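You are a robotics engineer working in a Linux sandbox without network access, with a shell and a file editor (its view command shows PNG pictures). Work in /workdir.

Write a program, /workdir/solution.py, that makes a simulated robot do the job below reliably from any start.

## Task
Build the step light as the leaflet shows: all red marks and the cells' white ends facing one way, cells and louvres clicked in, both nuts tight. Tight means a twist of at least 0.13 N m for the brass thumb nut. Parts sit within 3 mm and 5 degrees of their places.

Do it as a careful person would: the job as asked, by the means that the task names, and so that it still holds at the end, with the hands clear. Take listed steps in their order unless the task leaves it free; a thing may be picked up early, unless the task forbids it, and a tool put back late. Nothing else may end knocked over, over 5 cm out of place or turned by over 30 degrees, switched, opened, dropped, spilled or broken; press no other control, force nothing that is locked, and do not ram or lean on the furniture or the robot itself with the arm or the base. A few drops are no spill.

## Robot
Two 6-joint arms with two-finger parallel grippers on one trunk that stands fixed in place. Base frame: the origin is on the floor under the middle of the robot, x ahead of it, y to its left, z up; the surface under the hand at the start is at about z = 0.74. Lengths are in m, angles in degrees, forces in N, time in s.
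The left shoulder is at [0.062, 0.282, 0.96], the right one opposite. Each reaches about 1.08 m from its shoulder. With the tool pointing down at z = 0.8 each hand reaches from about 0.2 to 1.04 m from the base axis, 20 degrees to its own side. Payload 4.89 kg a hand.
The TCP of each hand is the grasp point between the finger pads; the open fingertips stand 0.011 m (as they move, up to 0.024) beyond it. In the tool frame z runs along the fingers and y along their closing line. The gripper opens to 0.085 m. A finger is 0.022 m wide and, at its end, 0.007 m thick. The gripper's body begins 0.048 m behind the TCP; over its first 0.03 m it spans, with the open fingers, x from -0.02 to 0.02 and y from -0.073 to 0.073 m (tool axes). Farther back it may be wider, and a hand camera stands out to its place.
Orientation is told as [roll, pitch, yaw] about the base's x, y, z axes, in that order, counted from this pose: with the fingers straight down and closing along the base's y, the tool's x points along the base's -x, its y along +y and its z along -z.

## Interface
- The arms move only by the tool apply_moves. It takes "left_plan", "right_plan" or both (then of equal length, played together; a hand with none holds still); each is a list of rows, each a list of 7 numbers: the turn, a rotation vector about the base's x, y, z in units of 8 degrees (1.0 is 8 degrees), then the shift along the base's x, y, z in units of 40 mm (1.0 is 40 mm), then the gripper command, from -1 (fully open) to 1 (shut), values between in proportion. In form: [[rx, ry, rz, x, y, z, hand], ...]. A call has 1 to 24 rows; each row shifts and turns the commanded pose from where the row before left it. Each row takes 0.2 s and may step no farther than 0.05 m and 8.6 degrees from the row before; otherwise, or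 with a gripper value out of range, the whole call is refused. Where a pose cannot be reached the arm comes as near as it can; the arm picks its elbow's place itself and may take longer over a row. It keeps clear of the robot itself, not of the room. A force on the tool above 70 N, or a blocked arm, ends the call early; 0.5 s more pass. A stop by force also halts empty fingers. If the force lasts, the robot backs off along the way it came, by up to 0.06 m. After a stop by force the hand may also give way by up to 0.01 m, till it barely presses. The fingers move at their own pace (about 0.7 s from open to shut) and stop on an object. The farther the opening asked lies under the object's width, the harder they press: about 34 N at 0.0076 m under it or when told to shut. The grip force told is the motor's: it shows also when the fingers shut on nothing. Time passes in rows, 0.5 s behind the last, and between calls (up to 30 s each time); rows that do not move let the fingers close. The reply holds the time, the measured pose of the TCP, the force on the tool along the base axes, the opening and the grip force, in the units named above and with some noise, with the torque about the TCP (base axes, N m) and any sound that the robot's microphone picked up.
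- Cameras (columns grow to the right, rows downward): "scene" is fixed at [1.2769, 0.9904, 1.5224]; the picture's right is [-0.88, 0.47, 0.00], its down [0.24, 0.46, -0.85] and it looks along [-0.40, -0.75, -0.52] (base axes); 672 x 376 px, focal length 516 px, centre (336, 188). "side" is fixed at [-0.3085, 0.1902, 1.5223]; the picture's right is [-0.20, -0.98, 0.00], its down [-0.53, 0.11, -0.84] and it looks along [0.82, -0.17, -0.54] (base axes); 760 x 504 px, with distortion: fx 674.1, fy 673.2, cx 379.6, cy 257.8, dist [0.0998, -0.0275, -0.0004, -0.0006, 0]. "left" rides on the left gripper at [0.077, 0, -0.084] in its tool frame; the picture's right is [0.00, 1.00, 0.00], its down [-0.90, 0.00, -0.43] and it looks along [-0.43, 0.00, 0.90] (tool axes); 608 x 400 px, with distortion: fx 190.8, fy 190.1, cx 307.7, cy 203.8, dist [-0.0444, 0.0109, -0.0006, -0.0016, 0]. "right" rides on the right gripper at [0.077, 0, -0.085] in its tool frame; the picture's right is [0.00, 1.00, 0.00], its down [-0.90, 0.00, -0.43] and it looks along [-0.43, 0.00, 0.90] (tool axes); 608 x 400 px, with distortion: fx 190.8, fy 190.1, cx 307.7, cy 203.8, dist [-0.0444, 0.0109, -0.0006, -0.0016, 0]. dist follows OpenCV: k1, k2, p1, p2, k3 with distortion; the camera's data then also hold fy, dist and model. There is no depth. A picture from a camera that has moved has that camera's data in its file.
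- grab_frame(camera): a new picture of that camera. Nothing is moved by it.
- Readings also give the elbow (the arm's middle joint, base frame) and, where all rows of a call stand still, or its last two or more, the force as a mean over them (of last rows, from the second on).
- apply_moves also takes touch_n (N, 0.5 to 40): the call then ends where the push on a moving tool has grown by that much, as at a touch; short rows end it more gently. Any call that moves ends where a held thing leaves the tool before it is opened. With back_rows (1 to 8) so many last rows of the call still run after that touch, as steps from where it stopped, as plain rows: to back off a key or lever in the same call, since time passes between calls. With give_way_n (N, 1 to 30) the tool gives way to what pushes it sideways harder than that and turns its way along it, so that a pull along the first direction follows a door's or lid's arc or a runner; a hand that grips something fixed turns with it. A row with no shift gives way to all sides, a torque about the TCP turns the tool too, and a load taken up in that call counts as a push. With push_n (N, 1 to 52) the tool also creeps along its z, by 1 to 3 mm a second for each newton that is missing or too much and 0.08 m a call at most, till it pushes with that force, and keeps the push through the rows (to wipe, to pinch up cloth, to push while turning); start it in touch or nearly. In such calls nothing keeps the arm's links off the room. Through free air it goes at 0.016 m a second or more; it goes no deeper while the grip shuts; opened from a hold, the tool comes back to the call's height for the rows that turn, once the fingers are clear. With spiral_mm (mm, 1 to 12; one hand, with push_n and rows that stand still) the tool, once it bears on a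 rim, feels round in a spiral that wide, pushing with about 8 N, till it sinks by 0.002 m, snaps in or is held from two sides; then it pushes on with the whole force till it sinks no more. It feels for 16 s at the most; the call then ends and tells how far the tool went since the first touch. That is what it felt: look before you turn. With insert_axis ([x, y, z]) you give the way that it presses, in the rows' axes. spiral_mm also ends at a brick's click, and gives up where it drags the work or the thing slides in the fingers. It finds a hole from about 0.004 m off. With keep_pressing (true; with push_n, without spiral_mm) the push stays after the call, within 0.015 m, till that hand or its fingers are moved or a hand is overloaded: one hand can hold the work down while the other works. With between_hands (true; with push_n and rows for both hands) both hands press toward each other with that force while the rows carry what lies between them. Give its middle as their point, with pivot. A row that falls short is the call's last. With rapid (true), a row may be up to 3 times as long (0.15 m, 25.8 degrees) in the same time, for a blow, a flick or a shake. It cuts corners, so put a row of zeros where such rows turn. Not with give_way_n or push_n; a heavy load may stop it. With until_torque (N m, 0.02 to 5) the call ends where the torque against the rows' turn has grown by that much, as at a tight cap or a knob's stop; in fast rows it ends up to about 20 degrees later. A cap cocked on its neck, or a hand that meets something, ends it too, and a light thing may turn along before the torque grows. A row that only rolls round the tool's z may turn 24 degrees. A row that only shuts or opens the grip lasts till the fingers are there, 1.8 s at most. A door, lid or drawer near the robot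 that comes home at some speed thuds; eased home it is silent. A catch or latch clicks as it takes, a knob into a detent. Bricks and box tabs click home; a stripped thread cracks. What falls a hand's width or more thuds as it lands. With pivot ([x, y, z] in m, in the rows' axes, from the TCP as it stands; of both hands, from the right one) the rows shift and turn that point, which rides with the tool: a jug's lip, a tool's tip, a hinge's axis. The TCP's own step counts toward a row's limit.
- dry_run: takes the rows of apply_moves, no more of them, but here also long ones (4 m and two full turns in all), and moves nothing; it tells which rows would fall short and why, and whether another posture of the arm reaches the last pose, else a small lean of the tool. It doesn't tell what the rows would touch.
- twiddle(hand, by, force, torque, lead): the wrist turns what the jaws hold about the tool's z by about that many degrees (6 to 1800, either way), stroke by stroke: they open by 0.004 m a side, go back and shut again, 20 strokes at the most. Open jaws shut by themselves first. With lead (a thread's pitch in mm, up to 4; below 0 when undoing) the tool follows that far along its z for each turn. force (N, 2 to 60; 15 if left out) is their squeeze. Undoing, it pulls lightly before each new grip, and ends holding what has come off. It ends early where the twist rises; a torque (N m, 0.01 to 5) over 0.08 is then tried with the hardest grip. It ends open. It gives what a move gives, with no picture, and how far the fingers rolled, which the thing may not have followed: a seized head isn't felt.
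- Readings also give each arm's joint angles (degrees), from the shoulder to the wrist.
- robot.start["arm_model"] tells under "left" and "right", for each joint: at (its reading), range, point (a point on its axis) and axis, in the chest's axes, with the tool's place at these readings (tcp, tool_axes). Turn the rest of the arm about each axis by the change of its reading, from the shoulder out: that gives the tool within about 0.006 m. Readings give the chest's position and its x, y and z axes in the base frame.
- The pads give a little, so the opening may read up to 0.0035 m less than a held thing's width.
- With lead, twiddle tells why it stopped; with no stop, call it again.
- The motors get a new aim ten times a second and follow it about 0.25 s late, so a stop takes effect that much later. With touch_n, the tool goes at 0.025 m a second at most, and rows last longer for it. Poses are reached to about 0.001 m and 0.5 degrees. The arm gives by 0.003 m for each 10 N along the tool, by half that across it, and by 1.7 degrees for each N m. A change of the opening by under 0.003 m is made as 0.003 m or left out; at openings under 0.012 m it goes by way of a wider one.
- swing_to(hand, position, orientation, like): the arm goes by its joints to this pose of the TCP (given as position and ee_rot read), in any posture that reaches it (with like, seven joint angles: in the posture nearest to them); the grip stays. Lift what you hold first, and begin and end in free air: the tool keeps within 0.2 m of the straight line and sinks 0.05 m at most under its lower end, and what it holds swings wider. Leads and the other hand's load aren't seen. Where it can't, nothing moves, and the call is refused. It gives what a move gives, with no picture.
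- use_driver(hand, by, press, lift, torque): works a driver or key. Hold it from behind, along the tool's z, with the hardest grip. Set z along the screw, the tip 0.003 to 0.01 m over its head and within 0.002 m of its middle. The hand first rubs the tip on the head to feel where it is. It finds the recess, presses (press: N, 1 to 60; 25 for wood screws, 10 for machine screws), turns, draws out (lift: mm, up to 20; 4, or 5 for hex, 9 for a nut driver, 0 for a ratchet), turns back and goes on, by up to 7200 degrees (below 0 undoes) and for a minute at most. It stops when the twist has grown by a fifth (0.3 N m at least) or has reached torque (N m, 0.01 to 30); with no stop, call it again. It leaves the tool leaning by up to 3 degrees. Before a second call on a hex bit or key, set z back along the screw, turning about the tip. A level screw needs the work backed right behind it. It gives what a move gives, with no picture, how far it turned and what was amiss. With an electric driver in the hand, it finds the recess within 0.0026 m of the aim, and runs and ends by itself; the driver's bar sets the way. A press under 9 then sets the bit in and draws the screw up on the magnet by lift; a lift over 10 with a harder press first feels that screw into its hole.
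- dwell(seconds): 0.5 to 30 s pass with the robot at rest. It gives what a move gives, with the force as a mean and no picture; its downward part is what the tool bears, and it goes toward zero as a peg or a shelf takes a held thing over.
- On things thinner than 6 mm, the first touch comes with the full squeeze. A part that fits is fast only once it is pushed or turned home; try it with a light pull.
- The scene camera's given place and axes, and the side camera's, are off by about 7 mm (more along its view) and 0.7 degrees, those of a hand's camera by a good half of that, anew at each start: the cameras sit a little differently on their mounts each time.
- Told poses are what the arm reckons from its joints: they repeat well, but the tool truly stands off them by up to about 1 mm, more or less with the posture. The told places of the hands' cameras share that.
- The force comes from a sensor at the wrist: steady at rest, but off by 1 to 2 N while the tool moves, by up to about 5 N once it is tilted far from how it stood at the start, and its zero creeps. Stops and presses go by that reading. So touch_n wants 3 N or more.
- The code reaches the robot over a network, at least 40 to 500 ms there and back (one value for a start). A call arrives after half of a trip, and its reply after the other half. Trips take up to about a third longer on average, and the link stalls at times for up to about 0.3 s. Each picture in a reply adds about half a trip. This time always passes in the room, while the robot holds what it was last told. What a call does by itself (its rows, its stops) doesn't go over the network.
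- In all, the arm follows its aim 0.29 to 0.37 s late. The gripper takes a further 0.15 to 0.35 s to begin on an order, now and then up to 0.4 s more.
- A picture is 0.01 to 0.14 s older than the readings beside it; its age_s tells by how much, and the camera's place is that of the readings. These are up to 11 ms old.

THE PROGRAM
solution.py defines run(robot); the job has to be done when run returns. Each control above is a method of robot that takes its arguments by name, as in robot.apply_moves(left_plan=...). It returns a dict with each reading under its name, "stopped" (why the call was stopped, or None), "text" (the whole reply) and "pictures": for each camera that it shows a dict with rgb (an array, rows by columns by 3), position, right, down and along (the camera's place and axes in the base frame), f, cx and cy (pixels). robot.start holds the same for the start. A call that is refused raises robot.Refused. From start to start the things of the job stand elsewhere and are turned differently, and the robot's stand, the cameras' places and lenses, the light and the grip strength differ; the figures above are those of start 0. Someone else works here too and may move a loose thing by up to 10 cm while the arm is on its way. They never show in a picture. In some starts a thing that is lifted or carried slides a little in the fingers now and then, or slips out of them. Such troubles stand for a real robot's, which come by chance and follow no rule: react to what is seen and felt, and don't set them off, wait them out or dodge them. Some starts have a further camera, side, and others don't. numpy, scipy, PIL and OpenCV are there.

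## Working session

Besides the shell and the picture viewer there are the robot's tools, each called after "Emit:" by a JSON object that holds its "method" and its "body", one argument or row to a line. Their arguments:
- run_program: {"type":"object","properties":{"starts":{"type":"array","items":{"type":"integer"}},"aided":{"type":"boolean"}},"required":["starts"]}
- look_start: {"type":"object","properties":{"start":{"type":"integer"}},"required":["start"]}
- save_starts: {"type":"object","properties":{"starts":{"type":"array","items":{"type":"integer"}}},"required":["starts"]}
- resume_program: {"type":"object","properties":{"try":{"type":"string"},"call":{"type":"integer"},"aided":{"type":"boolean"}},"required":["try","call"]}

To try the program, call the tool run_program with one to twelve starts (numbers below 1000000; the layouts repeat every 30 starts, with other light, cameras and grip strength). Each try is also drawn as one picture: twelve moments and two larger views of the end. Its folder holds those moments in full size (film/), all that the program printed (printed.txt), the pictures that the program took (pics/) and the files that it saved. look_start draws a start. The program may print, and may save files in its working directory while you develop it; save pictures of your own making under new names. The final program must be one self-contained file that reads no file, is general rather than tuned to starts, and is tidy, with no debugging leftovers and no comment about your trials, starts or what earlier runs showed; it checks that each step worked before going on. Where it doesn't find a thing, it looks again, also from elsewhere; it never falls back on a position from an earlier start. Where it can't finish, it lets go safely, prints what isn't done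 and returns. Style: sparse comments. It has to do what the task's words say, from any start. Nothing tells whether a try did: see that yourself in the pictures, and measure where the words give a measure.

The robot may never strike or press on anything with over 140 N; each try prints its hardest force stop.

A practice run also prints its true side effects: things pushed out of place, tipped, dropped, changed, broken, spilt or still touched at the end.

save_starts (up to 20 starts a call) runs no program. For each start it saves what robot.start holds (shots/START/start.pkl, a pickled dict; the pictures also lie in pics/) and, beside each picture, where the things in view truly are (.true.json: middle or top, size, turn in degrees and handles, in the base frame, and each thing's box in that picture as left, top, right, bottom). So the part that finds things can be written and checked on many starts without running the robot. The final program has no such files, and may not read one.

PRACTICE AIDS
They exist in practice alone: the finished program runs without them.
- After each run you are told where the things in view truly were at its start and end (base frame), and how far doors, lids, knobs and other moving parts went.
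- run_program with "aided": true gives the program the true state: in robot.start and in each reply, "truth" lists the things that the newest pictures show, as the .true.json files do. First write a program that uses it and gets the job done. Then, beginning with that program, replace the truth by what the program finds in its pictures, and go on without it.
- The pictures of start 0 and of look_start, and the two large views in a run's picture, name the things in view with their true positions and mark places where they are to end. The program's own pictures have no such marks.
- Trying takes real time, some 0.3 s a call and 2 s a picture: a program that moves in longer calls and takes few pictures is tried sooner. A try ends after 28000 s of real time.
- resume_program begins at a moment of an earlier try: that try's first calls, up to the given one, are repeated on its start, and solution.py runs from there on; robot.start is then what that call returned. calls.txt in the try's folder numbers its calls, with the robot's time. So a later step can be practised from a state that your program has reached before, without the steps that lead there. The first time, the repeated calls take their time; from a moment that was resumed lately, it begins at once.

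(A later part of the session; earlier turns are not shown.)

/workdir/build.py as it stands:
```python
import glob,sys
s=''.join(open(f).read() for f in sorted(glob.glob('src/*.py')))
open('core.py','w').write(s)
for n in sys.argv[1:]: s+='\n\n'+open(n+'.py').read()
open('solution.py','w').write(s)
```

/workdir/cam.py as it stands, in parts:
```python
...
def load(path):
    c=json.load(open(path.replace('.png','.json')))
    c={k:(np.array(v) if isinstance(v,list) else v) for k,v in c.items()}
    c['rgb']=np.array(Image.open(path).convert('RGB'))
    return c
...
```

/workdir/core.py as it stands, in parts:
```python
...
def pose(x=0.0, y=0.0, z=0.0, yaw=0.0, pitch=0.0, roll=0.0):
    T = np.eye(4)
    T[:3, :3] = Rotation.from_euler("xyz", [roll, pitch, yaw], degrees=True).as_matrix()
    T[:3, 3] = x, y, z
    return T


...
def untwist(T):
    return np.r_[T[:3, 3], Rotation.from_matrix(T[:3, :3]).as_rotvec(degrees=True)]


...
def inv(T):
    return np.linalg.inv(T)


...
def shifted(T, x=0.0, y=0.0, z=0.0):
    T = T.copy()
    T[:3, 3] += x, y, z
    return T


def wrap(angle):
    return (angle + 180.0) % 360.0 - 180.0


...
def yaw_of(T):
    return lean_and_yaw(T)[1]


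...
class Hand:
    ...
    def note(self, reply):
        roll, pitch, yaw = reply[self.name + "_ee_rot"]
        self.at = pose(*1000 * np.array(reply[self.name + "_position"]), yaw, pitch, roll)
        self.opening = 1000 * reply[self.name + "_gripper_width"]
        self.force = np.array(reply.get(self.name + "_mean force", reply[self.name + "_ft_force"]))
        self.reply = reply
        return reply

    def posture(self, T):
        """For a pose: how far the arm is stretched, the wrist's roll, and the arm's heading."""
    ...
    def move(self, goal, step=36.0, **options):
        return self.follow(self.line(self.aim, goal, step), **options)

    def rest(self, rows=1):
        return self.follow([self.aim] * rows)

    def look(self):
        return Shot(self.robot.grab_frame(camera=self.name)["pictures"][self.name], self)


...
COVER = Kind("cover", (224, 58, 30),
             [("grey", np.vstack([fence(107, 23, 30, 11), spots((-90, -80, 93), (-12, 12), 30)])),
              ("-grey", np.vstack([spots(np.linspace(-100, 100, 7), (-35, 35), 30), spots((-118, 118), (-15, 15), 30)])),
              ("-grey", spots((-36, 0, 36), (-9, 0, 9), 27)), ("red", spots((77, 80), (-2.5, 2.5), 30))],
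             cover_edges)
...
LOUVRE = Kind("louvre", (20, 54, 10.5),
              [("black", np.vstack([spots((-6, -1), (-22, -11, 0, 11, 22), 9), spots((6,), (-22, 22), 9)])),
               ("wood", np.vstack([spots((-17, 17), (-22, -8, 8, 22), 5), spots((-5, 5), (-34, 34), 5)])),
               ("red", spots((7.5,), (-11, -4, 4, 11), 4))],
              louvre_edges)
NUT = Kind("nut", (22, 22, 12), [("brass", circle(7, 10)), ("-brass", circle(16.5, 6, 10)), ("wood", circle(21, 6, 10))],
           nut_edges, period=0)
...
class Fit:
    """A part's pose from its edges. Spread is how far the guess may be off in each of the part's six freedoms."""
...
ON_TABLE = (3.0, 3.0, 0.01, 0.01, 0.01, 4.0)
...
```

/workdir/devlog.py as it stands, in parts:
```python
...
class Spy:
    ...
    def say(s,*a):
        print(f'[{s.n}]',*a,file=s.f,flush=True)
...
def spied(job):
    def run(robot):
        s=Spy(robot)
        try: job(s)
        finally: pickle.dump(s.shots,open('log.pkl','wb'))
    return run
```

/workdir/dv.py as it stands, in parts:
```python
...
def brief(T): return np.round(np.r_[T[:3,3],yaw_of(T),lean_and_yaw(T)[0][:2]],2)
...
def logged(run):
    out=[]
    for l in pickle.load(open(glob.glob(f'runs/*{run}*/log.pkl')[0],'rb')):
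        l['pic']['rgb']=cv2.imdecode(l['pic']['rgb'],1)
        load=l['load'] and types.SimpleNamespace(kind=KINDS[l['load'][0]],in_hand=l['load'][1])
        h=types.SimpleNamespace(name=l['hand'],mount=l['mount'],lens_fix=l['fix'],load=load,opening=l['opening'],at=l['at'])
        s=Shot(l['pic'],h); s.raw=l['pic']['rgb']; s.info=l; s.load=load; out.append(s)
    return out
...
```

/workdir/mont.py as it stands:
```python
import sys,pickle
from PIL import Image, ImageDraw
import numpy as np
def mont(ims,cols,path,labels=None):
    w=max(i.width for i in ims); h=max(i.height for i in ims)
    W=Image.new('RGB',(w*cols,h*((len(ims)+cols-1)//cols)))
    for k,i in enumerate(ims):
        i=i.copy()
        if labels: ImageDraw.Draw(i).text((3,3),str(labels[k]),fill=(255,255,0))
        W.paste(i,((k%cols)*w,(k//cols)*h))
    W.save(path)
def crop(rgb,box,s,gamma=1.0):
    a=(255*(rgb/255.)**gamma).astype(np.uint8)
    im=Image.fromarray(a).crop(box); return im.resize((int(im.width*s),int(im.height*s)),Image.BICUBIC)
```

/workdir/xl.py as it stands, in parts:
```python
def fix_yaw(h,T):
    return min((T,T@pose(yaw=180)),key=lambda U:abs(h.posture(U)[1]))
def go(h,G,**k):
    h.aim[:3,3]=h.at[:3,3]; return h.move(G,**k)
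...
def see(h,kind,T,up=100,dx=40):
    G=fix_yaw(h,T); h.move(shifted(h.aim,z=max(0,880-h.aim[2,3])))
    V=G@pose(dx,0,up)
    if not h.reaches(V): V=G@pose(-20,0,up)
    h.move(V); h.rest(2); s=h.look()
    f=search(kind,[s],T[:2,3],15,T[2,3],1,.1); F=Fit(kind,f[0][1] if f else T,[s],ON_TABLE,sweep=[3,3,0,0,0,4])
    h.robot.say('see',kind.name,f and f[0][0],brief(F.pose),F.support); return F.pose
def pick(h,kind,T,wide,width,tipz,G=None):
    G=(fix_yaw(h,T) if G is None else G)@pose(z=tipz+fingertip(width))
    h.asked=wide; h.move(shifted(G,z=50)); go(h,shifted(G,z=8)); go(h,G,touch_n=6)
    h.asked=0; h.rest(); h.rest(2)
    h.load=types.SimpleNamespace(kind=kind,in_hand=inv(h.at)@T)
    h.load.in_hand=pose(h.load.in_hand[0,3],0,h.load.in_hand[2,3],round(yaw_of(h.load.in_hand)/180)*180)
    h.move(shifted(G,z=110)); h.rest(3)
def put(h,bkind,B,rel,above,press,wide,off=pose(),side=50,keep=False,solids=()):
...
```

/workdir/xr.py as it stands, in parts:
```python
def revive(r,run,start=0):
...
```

```bash
cd /workdir && grep -E "calib|see|held|base|part|heard|stopped|one|cover z|reach" runs/011_start0/trace.txt | sed -E 's/M \[[^]]*\]//; s/the force on the tool changed.*//; s/stops so far: 1, the hardest at 70 N//' | cut -c1-200; cat > t5.py <<'E'
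from dv import *
S=logged('011')
n=len(S); print(n,[(i,s.info['call']) for i,s in enumerate(S)])
for s in S:
    print(s.info['call'],[(t['centre'][:2]) for t in s.info['truth'] if 'louvre' in t['name'] and t['centre'][1]<-.25],end=';')
idx=(1,2,12,n-10,n-9,n-7,n-4,n-3,n-1)
mont([crop(S[i].raw,(104,0,504,360),1.6,0.75) for i in idx],3,'tmp/a.png',idx)
E
python3 t5.py
```

```text
[4] see cover 0.88962626 [ 804.39  -19.8   740.   -140.06   -0.      0.  ] 0.9603745040217396
[18] held [-0.18 -0.09  0.08  0.04 -0.2   0.01] 0.8473435284189651 100 [0.1  0.11 0.27 0.27 0.13 0.04]
[18]  one [639.87  77.53 740.   139.78  -0.     0.  ] 0.8890548488338602 11 [0.17 3.   0.01 0.01 0.01 0.72]
[18]  one [640.5   77.01 740.   140.32  -0.    -0.  ] 1.0 10 [0.17 3.   0.01 0.01 0.01 0.66]
[18] base [640.26  77.22 740.   141.37   0.     0.  ] 0.8214398726450431 20 [0.15 3.   0.01 0.01 0.01 0.43]
[22] part [ 0.87  0.16 45.68 -0.06 -0.2  -0.26]
[23] apply l 18 {'touch_n': 4} t=296.7 [640.3  76.6 793.2] [0.3, -0.1, -39.0] F [1.5, 0.0, -1.1]  w 58.0 33.9  | stopped in row 18 (left hand): 
[24] part [ 0.06  0.24  1.97 -0.16  0.1  -0.36]
[25] apply l 4 {'touch_n': 8} t=299.6 [640.4  76.5 793.2] [0.2, -0.3, -38.9] F [-0.4, -0.3, 3.3]  w 58.0 34.2  | stopped in row 4 (left hand): 
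[26] part [ 0.06  0.24  1.97 -0.16  0.1  -0.16]
[31] cover z 758.0
[51] calib [640.18  77.55 758.   141.01  -0.    -0.  ] [-2.1   2.69  0.52 -0.23 -0.18  0.35]
[55] see louvre 0.84405255 [ 715.37 -318.7   740.     95.39   -0.     -0.  ] 0.9311451548144141
[69] held [ 2.14  0.03 -0.28 -0.01 -0.14 -0.1 ] 0.2508592267632086 44 [0.57 0.24 0.83 0.29 1.46 0.36]
[69]  one [639.95  77.79 758.   140.98  -0.    -0.  ] 0.9997420812697381 112 [0.11 0.04 0.01 0.01 0.01 0.05]
[69]  one [640.21  77.43 758.   141.06   0.    -0.  ] 0.993198672645007 108 [0.34 0.04 0.01 0.01 0.01 0.05]
[69] base [639.91  77.77 758.   141.04   0.    -0.  ] 0.9967928973154198 220 [0.11 0.03 0.01 0.01 0.01 0.03]
[73] part [-0.56  0.36 12.11 -0.   -0.04 -0.24]
[75] part [-0.93  0.19 -3.79 -0.   -0.04 -0.24]
[77] part [-0.82  0.54 -5.39 -0.   -0.04 -0.24]
[79] part [-0.9   0.43 -5.39 -0.1  -0.04 -0.24]
[81] part [-0.93  0.15 -5.39 -0.1  -0.04 -0.24]
[90] see louvre 1.0 [ 851.21 -127.53  740.    178.76    0.      0.  ] 1.0
[104] held [ 0.24 -0.04  0.16 -0.02 -0.06 -0.04] 0.9384454449016297 70 [0.35 0.12 0.43 0.26 0.87 0.23]
[104]  one [639.44  77.14 758.   140.59   0.    -0.  ] 0.9830278464773443 129 [0.1  0.05 0.01 0.01 0.01 0.04]
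[104]  one [639.55  76.87 758.   140.68   0.    -0.  ] 0.980688211974888 131 [0.1  0.05 0.01 0.01 0.01 0.04]
[104] base [639.51  77.01 757.99 140.62  -0.    -0.01] 0.9855448755722932 259 [0.07 0.03 0.01 0.01 0.01 0.03]
[108] part [-0.23 -0.33 12.96 -0.02  0.03 -0.17]
[109] apply r 9 {'touch_n': 30} t=419.5 [654.1  65.3 809. ] [0.3, -0.2, -39.5] F [-4.0, -4.7, 21.6]  w 54.0 33.4 heard: snap | 
[110] part [-0.33 -0.36 -0.04 -0.32  0.13 -0.17]
[119] see nut 1.0 [ 532.33 -216.79  740.     -0.     -0.     -0.  ] 1.0
[133] held [ 0.96 -0.05 -1.31  0.01 -0.13  0.  ] 0.9349747087367912 40 [0.49 0.13 0.65 0.3  1.03 0.4 ]
[133]  one [639.85  77.55 757.99 140.61  -0.    -0.01] 0.9376678611556635 113 [0.14 0.05 0.01 0.01 0.01 0.06]
[133]  one [639.78  77.36 757.99 140.72  -0.    -0.01] 0.928686259780356 113 [0.13 0.05 0.01 0.01 0.01 0.06]
[133] base [639.82  77.46 757.99 140.66  -0.    -0.01] 0.9331540990966158 225 [0.1  0.04 0.01 0.01 0.01 0.04]
[137] part [ 0.62  0.17 17.48  0.01 -0.23 -0.16]
[138] apply r 9 {'touch_n': 4} t=456.5 [718.7  13.1 819.4] [0.0, -0.1, -39.6] F [0.6, 0.5, 0.0]  w 21.6 34.0  | stopped in row 7 (right hand): 
[139] part [ 1.23  0.16  4.28  0.11 -0.33 -0.26]
29 [(0, 4), (1, 15), (2, 18), (3, 22), (4, 27), (5, 31), (6, 35), (7, 38), (8, 41), (9, 44), (10, 48), (11, 51), (12, 55), (13, 66), (14, 69), (15, 73), (16, 82), (17, 86), (18, 90), (19, 101), (20, 104), (21, 108), (22, 111), (23, 115), (24, 119), (25, 130), (26, 133), (27, 137), (28, 140)]
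4 [[0.715, -0.319]];15 [[0.715, -0.319]];18 [[0.715, -0.319]];22 [[0.715, -0.319]];27 [[0.715, -0.319]];31 [[0.715, -0.319]];35 [[0.715, -0.319]];38 [[0.715, -0.319]];41 [[0.715, -0.319]];44 [[0.715, -0.319]];48 [[0.715, -0.319]];51 [[0.715, -0.319]];55 [[0.715, -0.319]];66 [[0.629, -0.333]];69 [[0.629, -0.333]];73 [[0.629, -0.333]];82 [[0.629, -0.333]];86 [[0.629, -0.333]];90 [[0.629, -0.333]];101 [[0.629, -0.333]];104 [[0.629, -0.333]];108 [[0.629, -0.333]];111 [[0.629, -0.333]];115 [[0.629, -0.333]];119 [[0.629, -0.333]];130 [[0.629, -0.333]];133 [[0.629, -0.333]];137 [[0.629, -0.333]];140 [[0.629, -0.333]];
```

View /workdir/tmp/a.png

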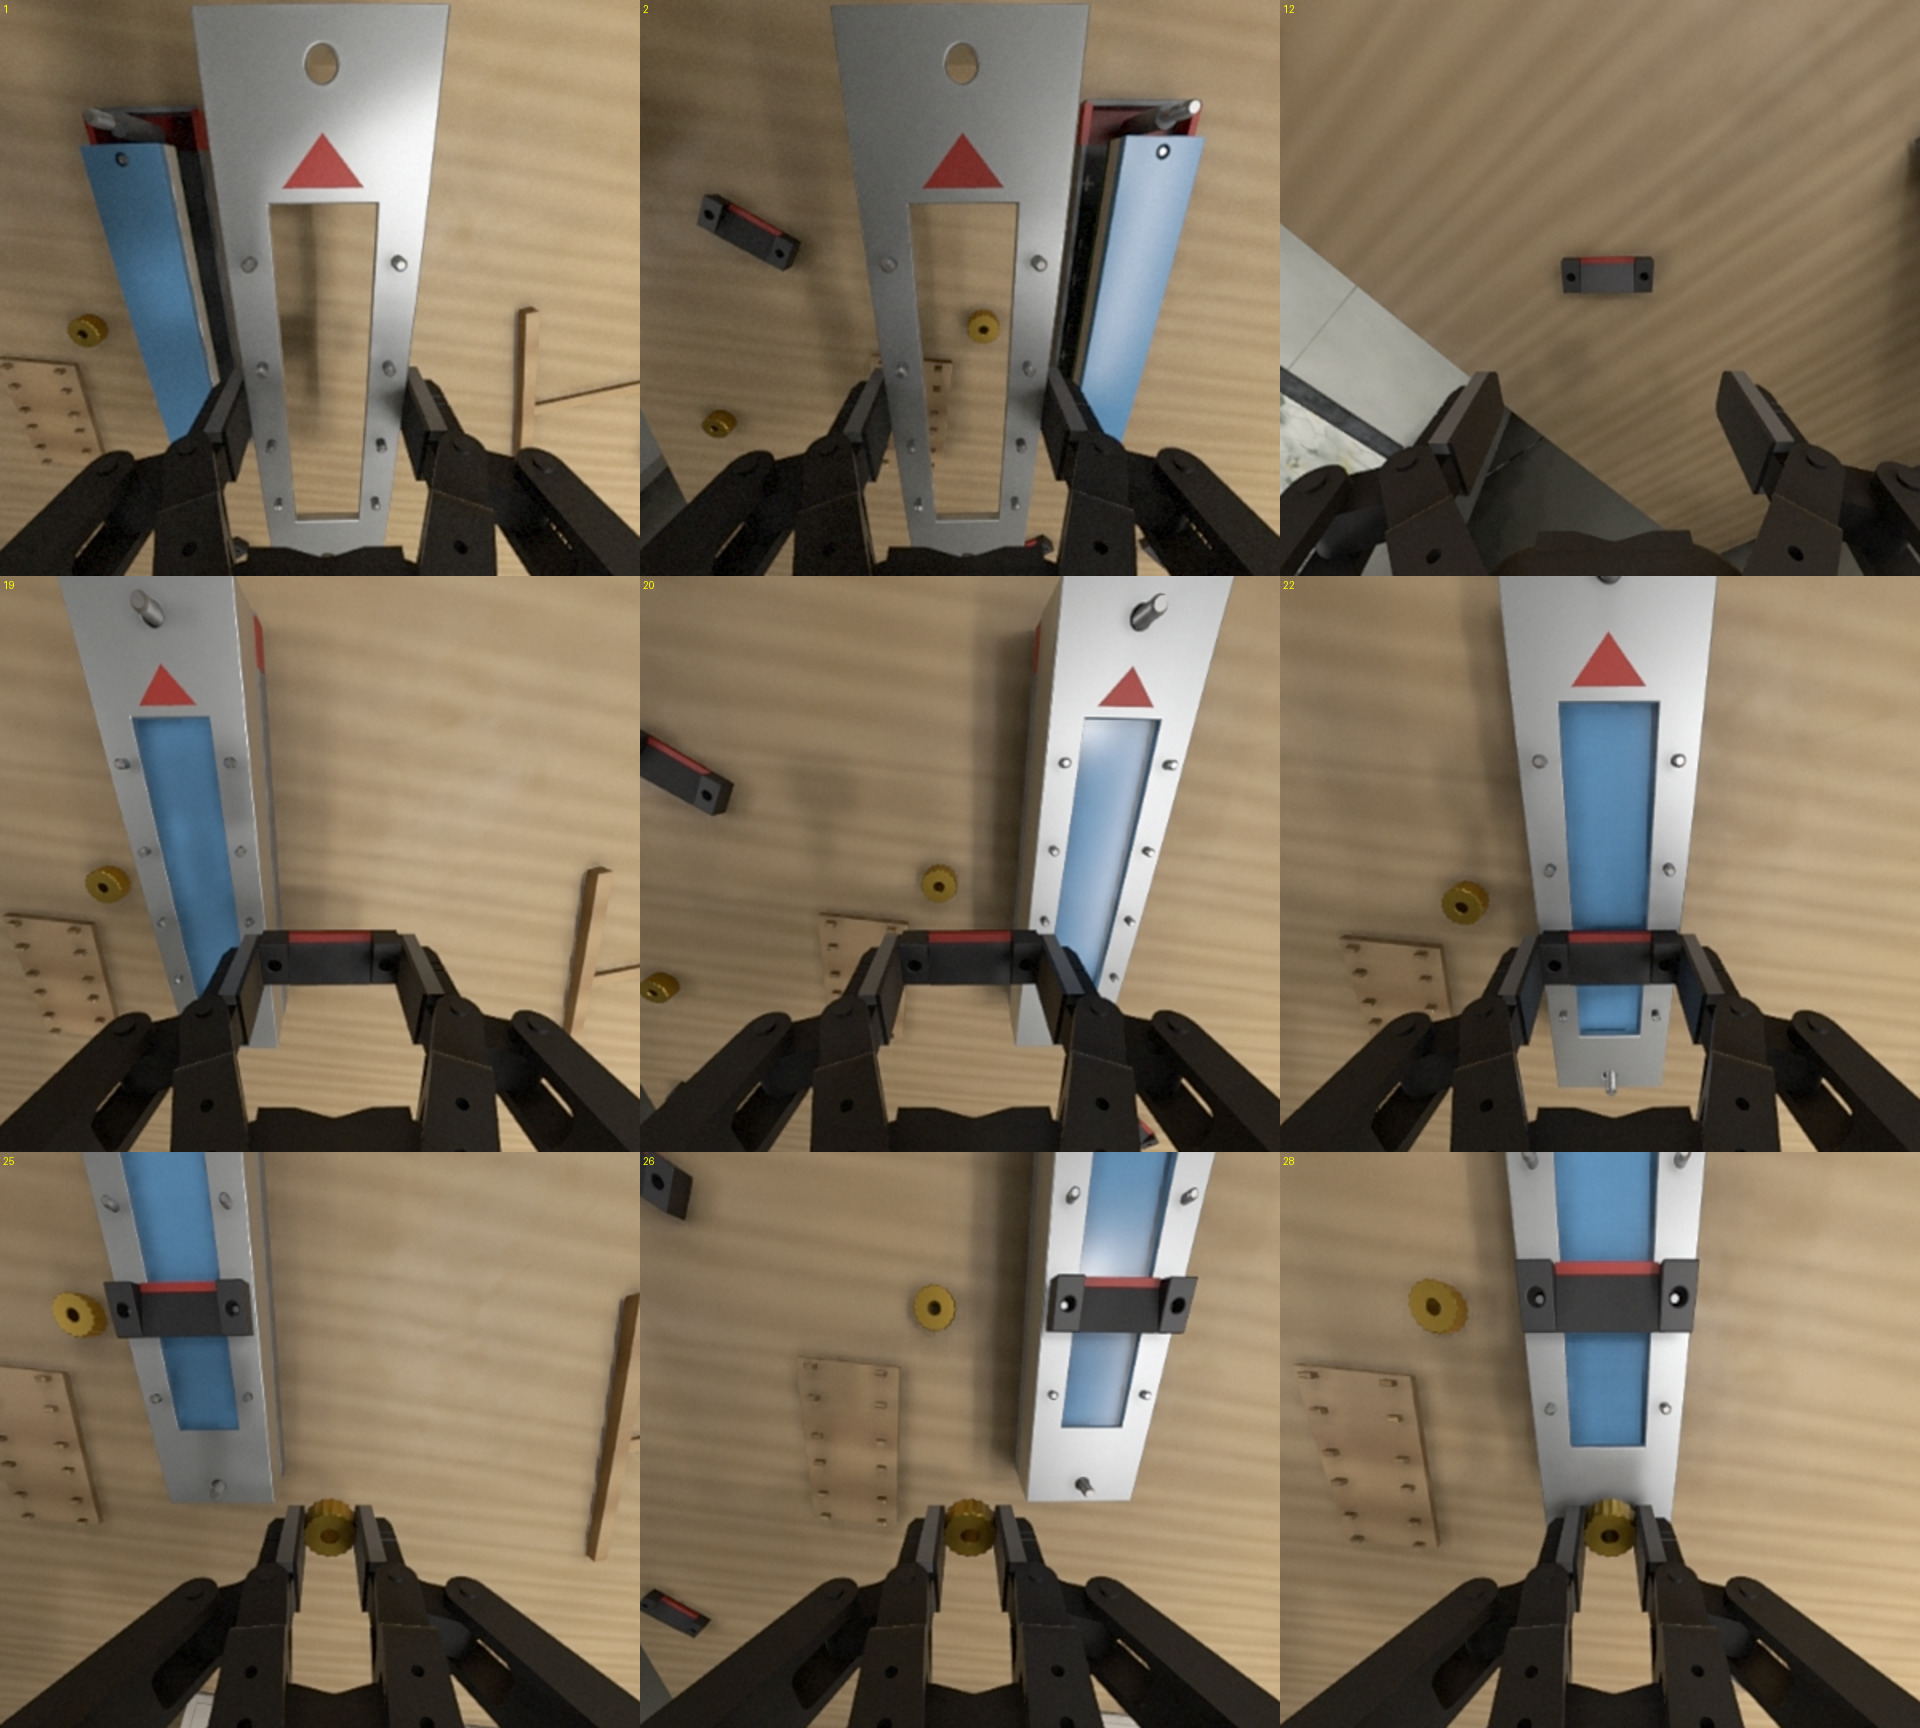

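```bash
cd /workdir
tail -3 runs/011_start0/calls.txt | cut -c1-200; sed -n '/^\[55\]/,/^\[62\]/p' runs/011_start0/trace.txt | cut -c1-150
cat > x5.py <<'E'
def job(r):
    L,R=revive(r,'011'); R.asked=0
    for k in range(3):
        q=r.twiddle(hand='right',by=720,force=15,torque=0.18,lead=1.0); R.note(q)
        r.say(q['text'].split('chest')[0][:0],[k for k in q if k not in('pictures','text') and not k.startswith(('left_','right_'))])
        R.aim=R.at.copy(); R.asked=R.opening; R.look()
        r.say([(t['name'],t['centre'],t['yaw']) for t in r.truth if 'nut' in t['name'] or 'housing' in t['name']])
run=spied(job)
E
python3 build.py devlog xl xr x5
```

```text
325 456.5 s apply_moves
326 457.9 s apply_moves
327 458.1 s grab_frame
[55] frame right # 12
[55] see louvre 0.84405255 [ 715.37 -318.7   740.     95.39   -0.     -0.  ] 0.9311451548144141
[56] apply r 1  t=348.5 [ 716.2 -320.4  811.5] [0.1, -0.1, -84.6] F [-0.6, 0.2, -0.2] M [-0.03, -0.06, 0.02] w 72.4 0.1 stops so far: 1, the hardest a
[57] apply r 3  t=349.9 [ 714.5 -318.9  769.8] [0.1, -0.1, -84.6] F [-0.3, 0.5, -0.1] M [-0.06, -0.03, 0.03] w 72.4 0.0 stops so far: 1, the hardest a
[58] apply r 1 {'touch_n': 6} t=351.0 [ 716.2 -318.2  762.2] [0.1, -0.1, -84.6] F [-0.7, 0.7, 0.1] M [-0.11, -0.07, 0.02] w 72.4 0.1 stops so far: 1, 
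[59] apply r 1  t=353.1 [ 716.2 -318.4  764. ] [0.1, -0.1, -84.6] F [-1.39, 0.66, 4.42] M [-0.09, -0.02, 0.0] w 0.0 27.6 stops so far: 1, the hardest 
[60] apply r 2  t=354.3 [ 716.2 -318.4  764. ] [0.1, -0.1, -84.6] F [-1.68, 0.71, 6.75] M [-0.08, 0.03, 0.0] w 0.0 27.5 stops so far: 1, the hardest a
[61] apply r 5  t=356.1 [ 715.7 -318.5  871.9] [0.2, -0.1, -84.6] F [-0.5, 0.3, -0.6] M [-0.02, -0.04, 0.01] w 0.0 27.1 stops so far: 1, the hardest a
[62] apply r 3  t=357.4 [ 715.8 -318.5  871.7] [0.1, -0.1, -84.6] F [-0.44, 0.48, -0.56] M [-0.05, -0.05, 0.0] w 0.0 27.7 stops so far: 1, the hardest
```

Emit:
{"method": "resume_program", "body": {
  "try": "011_start0",
  "call": 326,
  "aided": true
}}

```text
start 0: the program ran to its end; ended at 611 s after 6 calls; force stops 0; side effects: none; picture: runs/012_start0/film.png
truly, at the start (base frame, m): step light housing middle [0.642, 0.077, 0.769], turned 141.0 degrees; green lamp board middle [0.837, 0.296, 0.751], turned -116.0 degrees; white reflector middle [0.902, 0.265, 0.755], turned -116.0 degrees; blue lens middle [0.967, 0.233, 0.753], turned -116.0 degrees; step light cover middle [0.804, -0.02, 0.757], turned -140.0 degrees; green cell middle [0.599, -0.059, 0.753], turned -137.0 degrees; green cell middle [0.628, -0.09, 0.753], turned -137.0 degrees; green cell middle [0.657, -0.12, 0.753], turned -137.0 degrees; brass thumb nut middle [0.531, -0.217, 0.746], turned -178.0 degrees; brass thumb nut middle [0.603, 0.007, 0.746], turned 33.0 degrees; black louvre middle [0.951, -0.018, 0.745], turned 91.0 degrees; black louvre middle [0.85, -0.128, 0.745], turned 179.0 degrees; black louvre middle [0.715, -0.319, 0.745], turned 95.0 degrees; black louvre middle [0.462, -0.062, 0.745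], turned 107.0 degrees; cell rest middle [0.627, -0.089, 0.746], turned -137.0 degrees; parts rest middle [0.902, 0.265, 0.745], turned -116.0 degrees
truly, at the end (base frame, m): step light housing middle [0.638, 0.078, 0.769], turned 141.0 degrees; green lamp board middle [0.639, 0.077, 0.765], turned 141.0 degrees; white reflector middle [0.639, 0.078, 0.772], turned 141.0 degrees; blue lens middle [0.639, 0.078, 0.78], turned 141.0 degrees; step light cover middle [0.638, 0.077, 0.775], turned 141.0 degrees; brass thumb nut middle [0.716, 0.014, 0.794], turned -174.0 degrees; brass thumb nut middle [0.603, 0.007, 0.746], turned 33.0 degrees; black louvre middle [0.951, -0.018, 0.745], turned 91.0 degrees; black louvre middle [0.652, 0.066, 0.793], turned 140.0 degrees; black louvre middle [0.629, -0.333, 0.745], turned 94.0 degrees; black louvre middle [0.462, -0.062, 0.745], turned 107.0 degrees; cell rest middle [0.628, -0.09, 0.746], turned -136.0 degrees; parts rest middle [0.902, 0.265, 0.745], turned -116.0 degrees; step light leaflet middle [1.097, -0.179, 0.873], turned -143.0 degrees
```

```bash
cd /workdir && cat runs/012_start0/trace.txt | sed 's/stops so far: 1, the hardest at 70 N//' | cut -c1-700; tail -5 runs/012_start0/printed.txt
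```

```text
[1] twidd r 0 {'hand': 'right', 'by': 720, 'force': 15, 'torque': 0.18, 'lead': 1.0} t=507.9 [717.5  13.8 817.1] [0.8, 0.4, -39.3] F [-0.03, 0.65, -0.79] M [-0.08, -0.01, 0.01] w 32.4 0.0  | fingers rolled: 720.0 | strokes: 6
[1]  ['stopped', 'clock', 'chest position', 'chest axes', 'stops so far', 'fingers rolled', 'strokes', 'truth']
[2] frame right # 0
[2] [('step light housing', [0.639, 0.077, 0.769], 141.0), ('brass thumb nut', [0.717, 0.013, 0.798], -175.0), ('brass thumb nut', [0.603, 0.007, 0.746], 33.0)]
[3] twidd r 0 {'hand': 'right', 'by': 720, 'force': 15, 'torque': 0.18, 'lead': 1.0} t=558.7 [716.8  14.  816.3] [1.2, 0.5, -38.6] F [0.2, 0.77, -0.7] M [-0.12, 0.03, 0.01] w 32.4 0.0  | fingers rolled: 720.0 | strokes: 6
[3]  ['stopped', 'clock', 'chest position', 'chest axes', 'stops so far', 'fingers rolled', 'strokes', 'truth']
[4] frame right # 1
[4] [('step light housing', [0.639, 0.078, 0.769], 141.0), ('brass thumb nut', [0.717, 0.014, 0.796], -173.0), ('brass thumb nut', [0.603, 0.007, 0.746], 33.0)]
[5] twidd r 0 {'hand': 'right', 'by': 720, 'force': 15, 'torque': 0.18, 'lead': 1.0} t=610.8 [716.7  13.6 815.4] [1.9, 1.1, -38.8] F [0.18, 0.58, -0.64] M [-0.06, 0.07, 0.02] w 32.4 0.1  | fingers rolled: 720.0 | strokes: 6
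[5]  ['stopped', 'clock', 'chest position', 'chest axes', 'stops so far', 'fingers rolled', 'strokes', 'truth']
[6] frame right # 2
[6] [('step light housing', [0.638, 0.078, 0.769], 141.0), ('brass thumb nut', [0.716, 0.014, 0.794], -174.0), ('brass thumb nut', [0.603, 0.007, 0.746], 33.0)]
```

```bash
cd /workdir && tail -2 runs/012_start0/calls.txt; sed -i "s/revive(r,'011'); R.asked=0/revive(r,'011')/; s/range(3)/range(2)/; s/by=720/by=400/" x5.py && python3 build.py devlog xl xr x5
```

```text
331 610.8 s twiddle
332 611.0 s grab_frame
```

Emit:
{"method": "resume_program", "body": {
  "try": "012_start0",
  "call": 331,
  "aided": true
}}

```text
start 0: the program ran to its end; ended at 636 s after 4 calls; force stops 0; side effects: none; picture: runs/013_start0/film.png
truly, at the start (base frame, m): step light housing middle [0.642, 0.077, 0.769], turned 141.0 degrees; green lamp board middle [0.837, 0.296, 0.751], turned -116.0 degrees; white reflector middle [0.902, 0.265, 0.755], turned -116.0 degrees; blue lens middle [0.967, 0.233, 0.753], turned -116.0 degrees; step light cover middle [0.804, -0.02, 0.757], turned -140.0 degrees; green cell middle [0.599, -0.059, 0.753], turned -137.0 degrees; green cell middle [0.628, -0.09, 0.753], turned -137.0 degrees; green cell middle [0.657, -0.12, 0.753], turned -137.0 degrees; brass thumb nut middle [0.531, -0.217, 0.746], turned -178.0 degrees; brass thumb nut middle [0.603, 0.007, 0.746], turned 33.0 degrees; black louvre middle [0.951, -0.018, 0.745], turned 91.0 degrees; black louvre middle [0.85, -0.128, 0.745], turned 179.0 degrees; black louvre middle [0.715, -0.319, 0.745], turned 95.0 degrees; black louvre middle [0.462, -0.062, 0.745], turned 107.0 degrees; cell rest middle [0.627, -0.089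, 0.746], turned -137.0 degrees; parts rest middle [0.902, 0.265, 0.745], turned -116.0 degrees
truly, at the end (base frame, m): step light housing middle [0.638, 0.078, 0.769], turned 140.0 degrees; blue lens middle [0.639, 0.078, 0.78], turned 140.0 degrees; step light cover middle [0.638, 0.077, 0.775], turned 140.0 degrees; brass thumb nut middle [0.716, 0.013, 0.794], turned 162.0 degrees; brass thumb nut middle [0.603, 0.007, 0.746], turned 33.0 degrees; black louvre middle [0.951, -0.018, 0.745], turned 91.0 degrees; black louvre middle [0.652, 0.066, 0.793], turned 140.0 degrees; black louvre middle [0.629, -0.333, 0.745], turned 94.0 degrees; black louvre middle [0.462, -0.062, 0.745], turned 107.0 degrees; cell rest middle [0.628, -0.09, 0.746], turned -136.0 degrees; parts rest middle [0.902, 0.265, 0.745], turned -116.0 degrees; step light leaflet middle [1.097, -0.179, 0.873], turned -143.0 degrees
```

```bash
cd /workdir; cat runs/013_start0/trace.txt | sed 's/stops so far: 1, the hardest at 70 N//' | cut -c1-700
```

```text
[1] twidd r 0 {'hand': 'right', 'by': 400, 'force': 15, 'torque': 0.18, 'lead': 1.0} t=623.3 [716.7  13.1 815.6] [1.2, 1.9, -59.3] F [0.0, 0.52, -0.24] M [-0.05, 0.0, 0.02] w 32.4 0.2  | fingers rolled: 9.0 | strokes: 2 | stopped: the twist at the wrist rose to the torque asked for
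[1]  ['stopped', 'clock', 'chest position', 'chest axes', 'stops so far', 'fingers rolled', 'strokes', 'truth']
[2] frame right # 0
[2] [('step light housing', [0.638, 0.078, 0.769], 140.0), ('brass thumb nut', [0.716, 0.014, 0.794], 164.0), ('brass thumb nut', [0.603, 0.007, 0.746], 33.0)]
[3] twidd r 0 {'hand': 'right', 'by': 400, 'force': 15, 'torque': 0.18, 'lead': 1.0} t=635.5 [716.6  12.9 815.7] [0.8, 1.9, -63.4] F [0.31, 0.68, -0.32] M [-0.09, 0.04, 0.02] w 32.4 0.1  | fingers rolled: 1.0 | strokes: 2 | stopped: the twist at the wrist rose to the torque asked for
[3]  ['stopped', 'clock', 'chest position', 'chest axes', 'stops so far', 'fingers rolled', 'strokes', 'truth']
[4] frame right # 1
[4] [('step light housing', [0.638, 0.078, 0.769], 140.0), ('brass thumb nut', [0.716, 0.013, 0.794], 162.0), ('brass thumb nut', [0.603, 0.007, 0.746], 33.0)]
```

```bash
cd /workdir
cat > x6.py <<'E'
def job(r):
    L,R=revive(r,'011')
    R.move(shifted(R.aim,z=70))
    C=pose(638.3,77.4,758,140.2)
    def probe(rel,offs,depth,top):
        nonlocal C
        for off in offs:
            h=R; G=C@rel@inv(h.load.in_hand)
            go(h,shifted(G,z=top+18)@pose(y=-55)); h.rest(2); s=h.look()
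            F=Fit(h.load.kind,s.tool@h.load.in_hand,[s],(2,.5,.1,.1,.2,.3),sweep=(2,0,0,0,0,0)); h.load.in_hand=inv(s.tool)@F.pose
            B=Fit(COVER,C,[s],ON_TABLE,sweep=(3,3,0,0,0,1.5)); C=B.pose
            G=C@rel@pose(*off)@inv(h.load.in_hand)
            go(h,shifted(G,z=top+18)); go(h,shifted(G,z=top+2)); h.rest(2)
            e0=untwist(inv(C@rel)@h.at@h.load.in_hand)
            st=h.move(shifted(h.aim,z=-(top+2-depth)),step=1.5,touch_n=4); h.rest(2)
            e1=untwist(inv(C@rel)@h.at@h.load.in_hand)
            print(h.load.kind.name,off,brief(C)[[0,1,3]],e0[:3],e1[:3],bool(st),h.force)
            h.move(shifted(h.aim,z=20))
    T=see(R,LOUVRE,pose(629,-333,740,94),dx=20)
    k=min((0,180),key=lambda a:abs(R.posture(T@pose(yaw=a))[1])+abs(R.posture(C@pose(yaw=a))[1]))
    pick(R,LOUVRE,T,72,54,1.5,G=T@pose(yaw=k))
    G=C@pose(54,0,30)@inv(R.load.in_hand); R.move(shifted(G,z=60))
    probe(pose(54,0,30),((0,0),(1,0),(0,1),(1.5,0),(0,1.5),(2,0),(-2,0)),2.0,5)
    C=put(R,COVER,C,pose(54,0,30),12,(4,8,12,20),66,side=60)
    T=see(R,NUT,pose(603,7,740),dx=20)
    G=T.copy(); G[:3,:3]=fix_yaw(R,C)[:3,:3]; G=G@pose(yaw=0)
    pick(R,NUT,G,34,22,2,G=G)
    rel=pose(101,0,30,wrap(yaw_of(G)-yaw_of(C))); G=C@rel@inv(R.load.in_hand); R.move(shifted(G,z=60))
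    probe(rel,((0,0),(1,0),(0,1.5),(2,0),(0,-2.5)),4,10)
run=spied(job)
E
python3 build.py devlog xl xr x6
```

```text
(no output)
```

Emit:
{"method": "resume_program", "body": {
  "try": "012_start0",
  "call": 331,
  "aided": true
}}

```text
start 0: the program ran to its end; ended at 805 s after 157 calls; force stops 0; side effects: sl nut1 is still touched; picture: runs/014_start0/film.png
truly, at the start (base frame, m): step light housing middle [0.642, 0.077, 0.769], turned 141.0 degrees; green lamp board middle [0.837, 0.296, 0.751], turned -116.0 degrees; white reflector middle [0.902, 0.265, 0.755], turned -116.0 degrees; blue lens middle [0.967, 0.233, 0.753], turned -116.0 degrees; step light cover middle [0.804, -0.02, 0.757], turned -140.0 degrees; green cell middle [0.599, -0.059, 0.753], turned -137.0 degrees; green cell middle [0.628, -0.09, 0.753], turned -137.0 degrees; green cell middle [0.657, -0.12, 0.753], turned -137.0 degrees; brass thumb nut middle [0.531, -0.217, 0.746], turned -178.0 degrees; brass thumb nut middle [0.603, 0.007, 0.746], turned 33.0 degrees; black louvre middle [0.951, -0.018, 0.745], turned 91.0 degrees; black louvre middle [0.85, -0.128, 0.745], turned 179.0 degrees; black louvre middle [0.715, -0.319, 0.745], turned 95.0 degrees; black louvre middle [0.462, -0.062, 0.745], turned 107.0 degrees; cell rest middle [0.627, -0.089, 0.746], turned -137.0 degrees; parts rest middle [0.902, 0.265, 0.745], turned -116.0 degrees
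truly, at the end (base frame, m): step light housing middle [0.632, 0.082, 0.769], turned 141.0 degrees; blue lens middle [0.633, 0.082, 0.78], turned 141.0 degrees; step light cover middle [0.632, 0.082, 0.775], turned 141.0 degrees; brass thumb nut middle [0.711, 0.018, 0.794], turned -173.0 degrees; brass thumb nut middle [0.552, 0.144, 0.824], turned 35.0 degrees; black louvre middle [0.951, -0.018, 0.745], turned 91.0 degrees; black louvre middle [0.646, 0.07, 0.793], turned 141.0 degrees; black louvre middle [0.59, 0.116, 0.793], turned 141.0 degrees; black louvre middle [0.462, -0.062, 0.745], turned 107.0 degrees; cell rest middle [0.628, -0.09, 0.746], turned -136.0 degrees; parts rest middle [0.902, 0.265, 0.745], turned -116.0 degrees
louvre (0, 0) [638.39  78.16 140.61] [ 0.03 -0.08  7.51] [-0.29 -0.01  3.81] False [0.49 0.11 2.16]
louvre (1, 0) [638.31  78.34 140.62] [0.83 0.34 7.62] [1.1  0.21 4.82] True [-0.08  0.38 -0.04]
louvre (0, 1) [638.81  77.9  140.59] [-0.47  1.29  7.52] [-0.17  0.8   3.82] False [0.7  0.99 2.26]
louvre (1.5, 0) [638.43  78.24 140.66] [ 1.29 -0.3   7.13] [ 1.43 -0.28  4.43] True [-0.38  0.56 -0.26]
louvre (0, 1.5) [638.4   77.96 140.65] [0.06 1.23 6.84] [0.37 1.49 4.54] True [ 0.05  0.72 -0.33]
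louvre (2, 0) [638.21  78.15 140.61] [ 1.59 -0.72  7.84] [ 1.67 -0.62  4.64] True [-0.27  0.56 -0.22]
louvre (-2, 0) [638.36  78.13 140.67] [-2.33 -0.67  7.54] [-2.65 -0.25  4.84] True [-0.07  0.48 -0.28]
nut (0, 0) [638.54  78.59 140.56] [-0.   -0.58 12.78] [ 0.29 -0.47  5.28] False [-0.45  0.02  2.29]
nut (1, 0) [635.21  81.2  140.86] [ 1.37 -0.09 12.26] [0.89 0.03 5.46] True [-0.36  0.82 -0.35]
nut (0, 1.5) [632.2   83.27 141.16] [-0.09  1.69 11.93] [-0.11  1.55 10.03] True [ 0.02  0.93 -0.2 ]
nut (2, 0) [631.92  83.57 141.11] [ 2.63  0.52 11.91] [2.15 0.64 8.61] True [-0.22  0.67 -1.55]
nut (0, -2.5) [632.69  82.87 141.31] [ 0.32 -2.62 11.99] [ 0.39 -2.56  9.69] True [ 0.    0.76 -0.69]
```

```bash
cd /workdir; grep -E "part|heard" runs/014_start0/trace.txt | sed -E 's/M \[[^]]*\]//; s/the force on the tool changed.*//; s/stops so far: 1, the hardest at 70 N//' | cut -c1-200
```

```text
[87] part [ 0.11  0.55 12.37 -0.02  0.25  0.1 ]
[89] part [-0.42  0.24  0.87 -0.02  0.25  0.1 ]
[91] part [-0.4   0.1   0.87 -0.02  0.15  0.1 ]
[93] part [-0.43 -0.18  0.87 -0.02  0.15  0.1 ]
[94] apply r 5 {'touch_n': 20} t=728.7 [596.8 112.3 808.8] [0.1, -0.6, -39.1] F [-1.0, -2.7, 18.5]  w 54.0 34.0 heard: snap | 
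[95] part [-0.64 -0.27 -0.53 -0.12  0.14  0.1 ]
```

```bash
cd /workdir
ls runs/014_start0/film | head -20; python3 - <<'E'
from PIL import Image
a=Image.open('/workdir/start0/pics/000_scene.png'); print(a.size)
import pickle
s=pickle.load(open('/workdir/shots/0/start.pkl','rb'))
from mont import *
mont([crop(s['pictures']['scene']['rgb'],(200,0,560,240),2.5,0.6),crop(s['pictures']['side']['rgb'],(440,0,760,200),3,0.6)],2,'/workdir/tmp/a.png')
E
```

```text
00_559s.png
01_611s.png
02_611s.png
03_644s.png
04_678s.png
05_678s.png
06_715s.png
07_715s.png
08_753s.png
09_793s.png
10_793s.png
11_805s.png
(672, 376)
```

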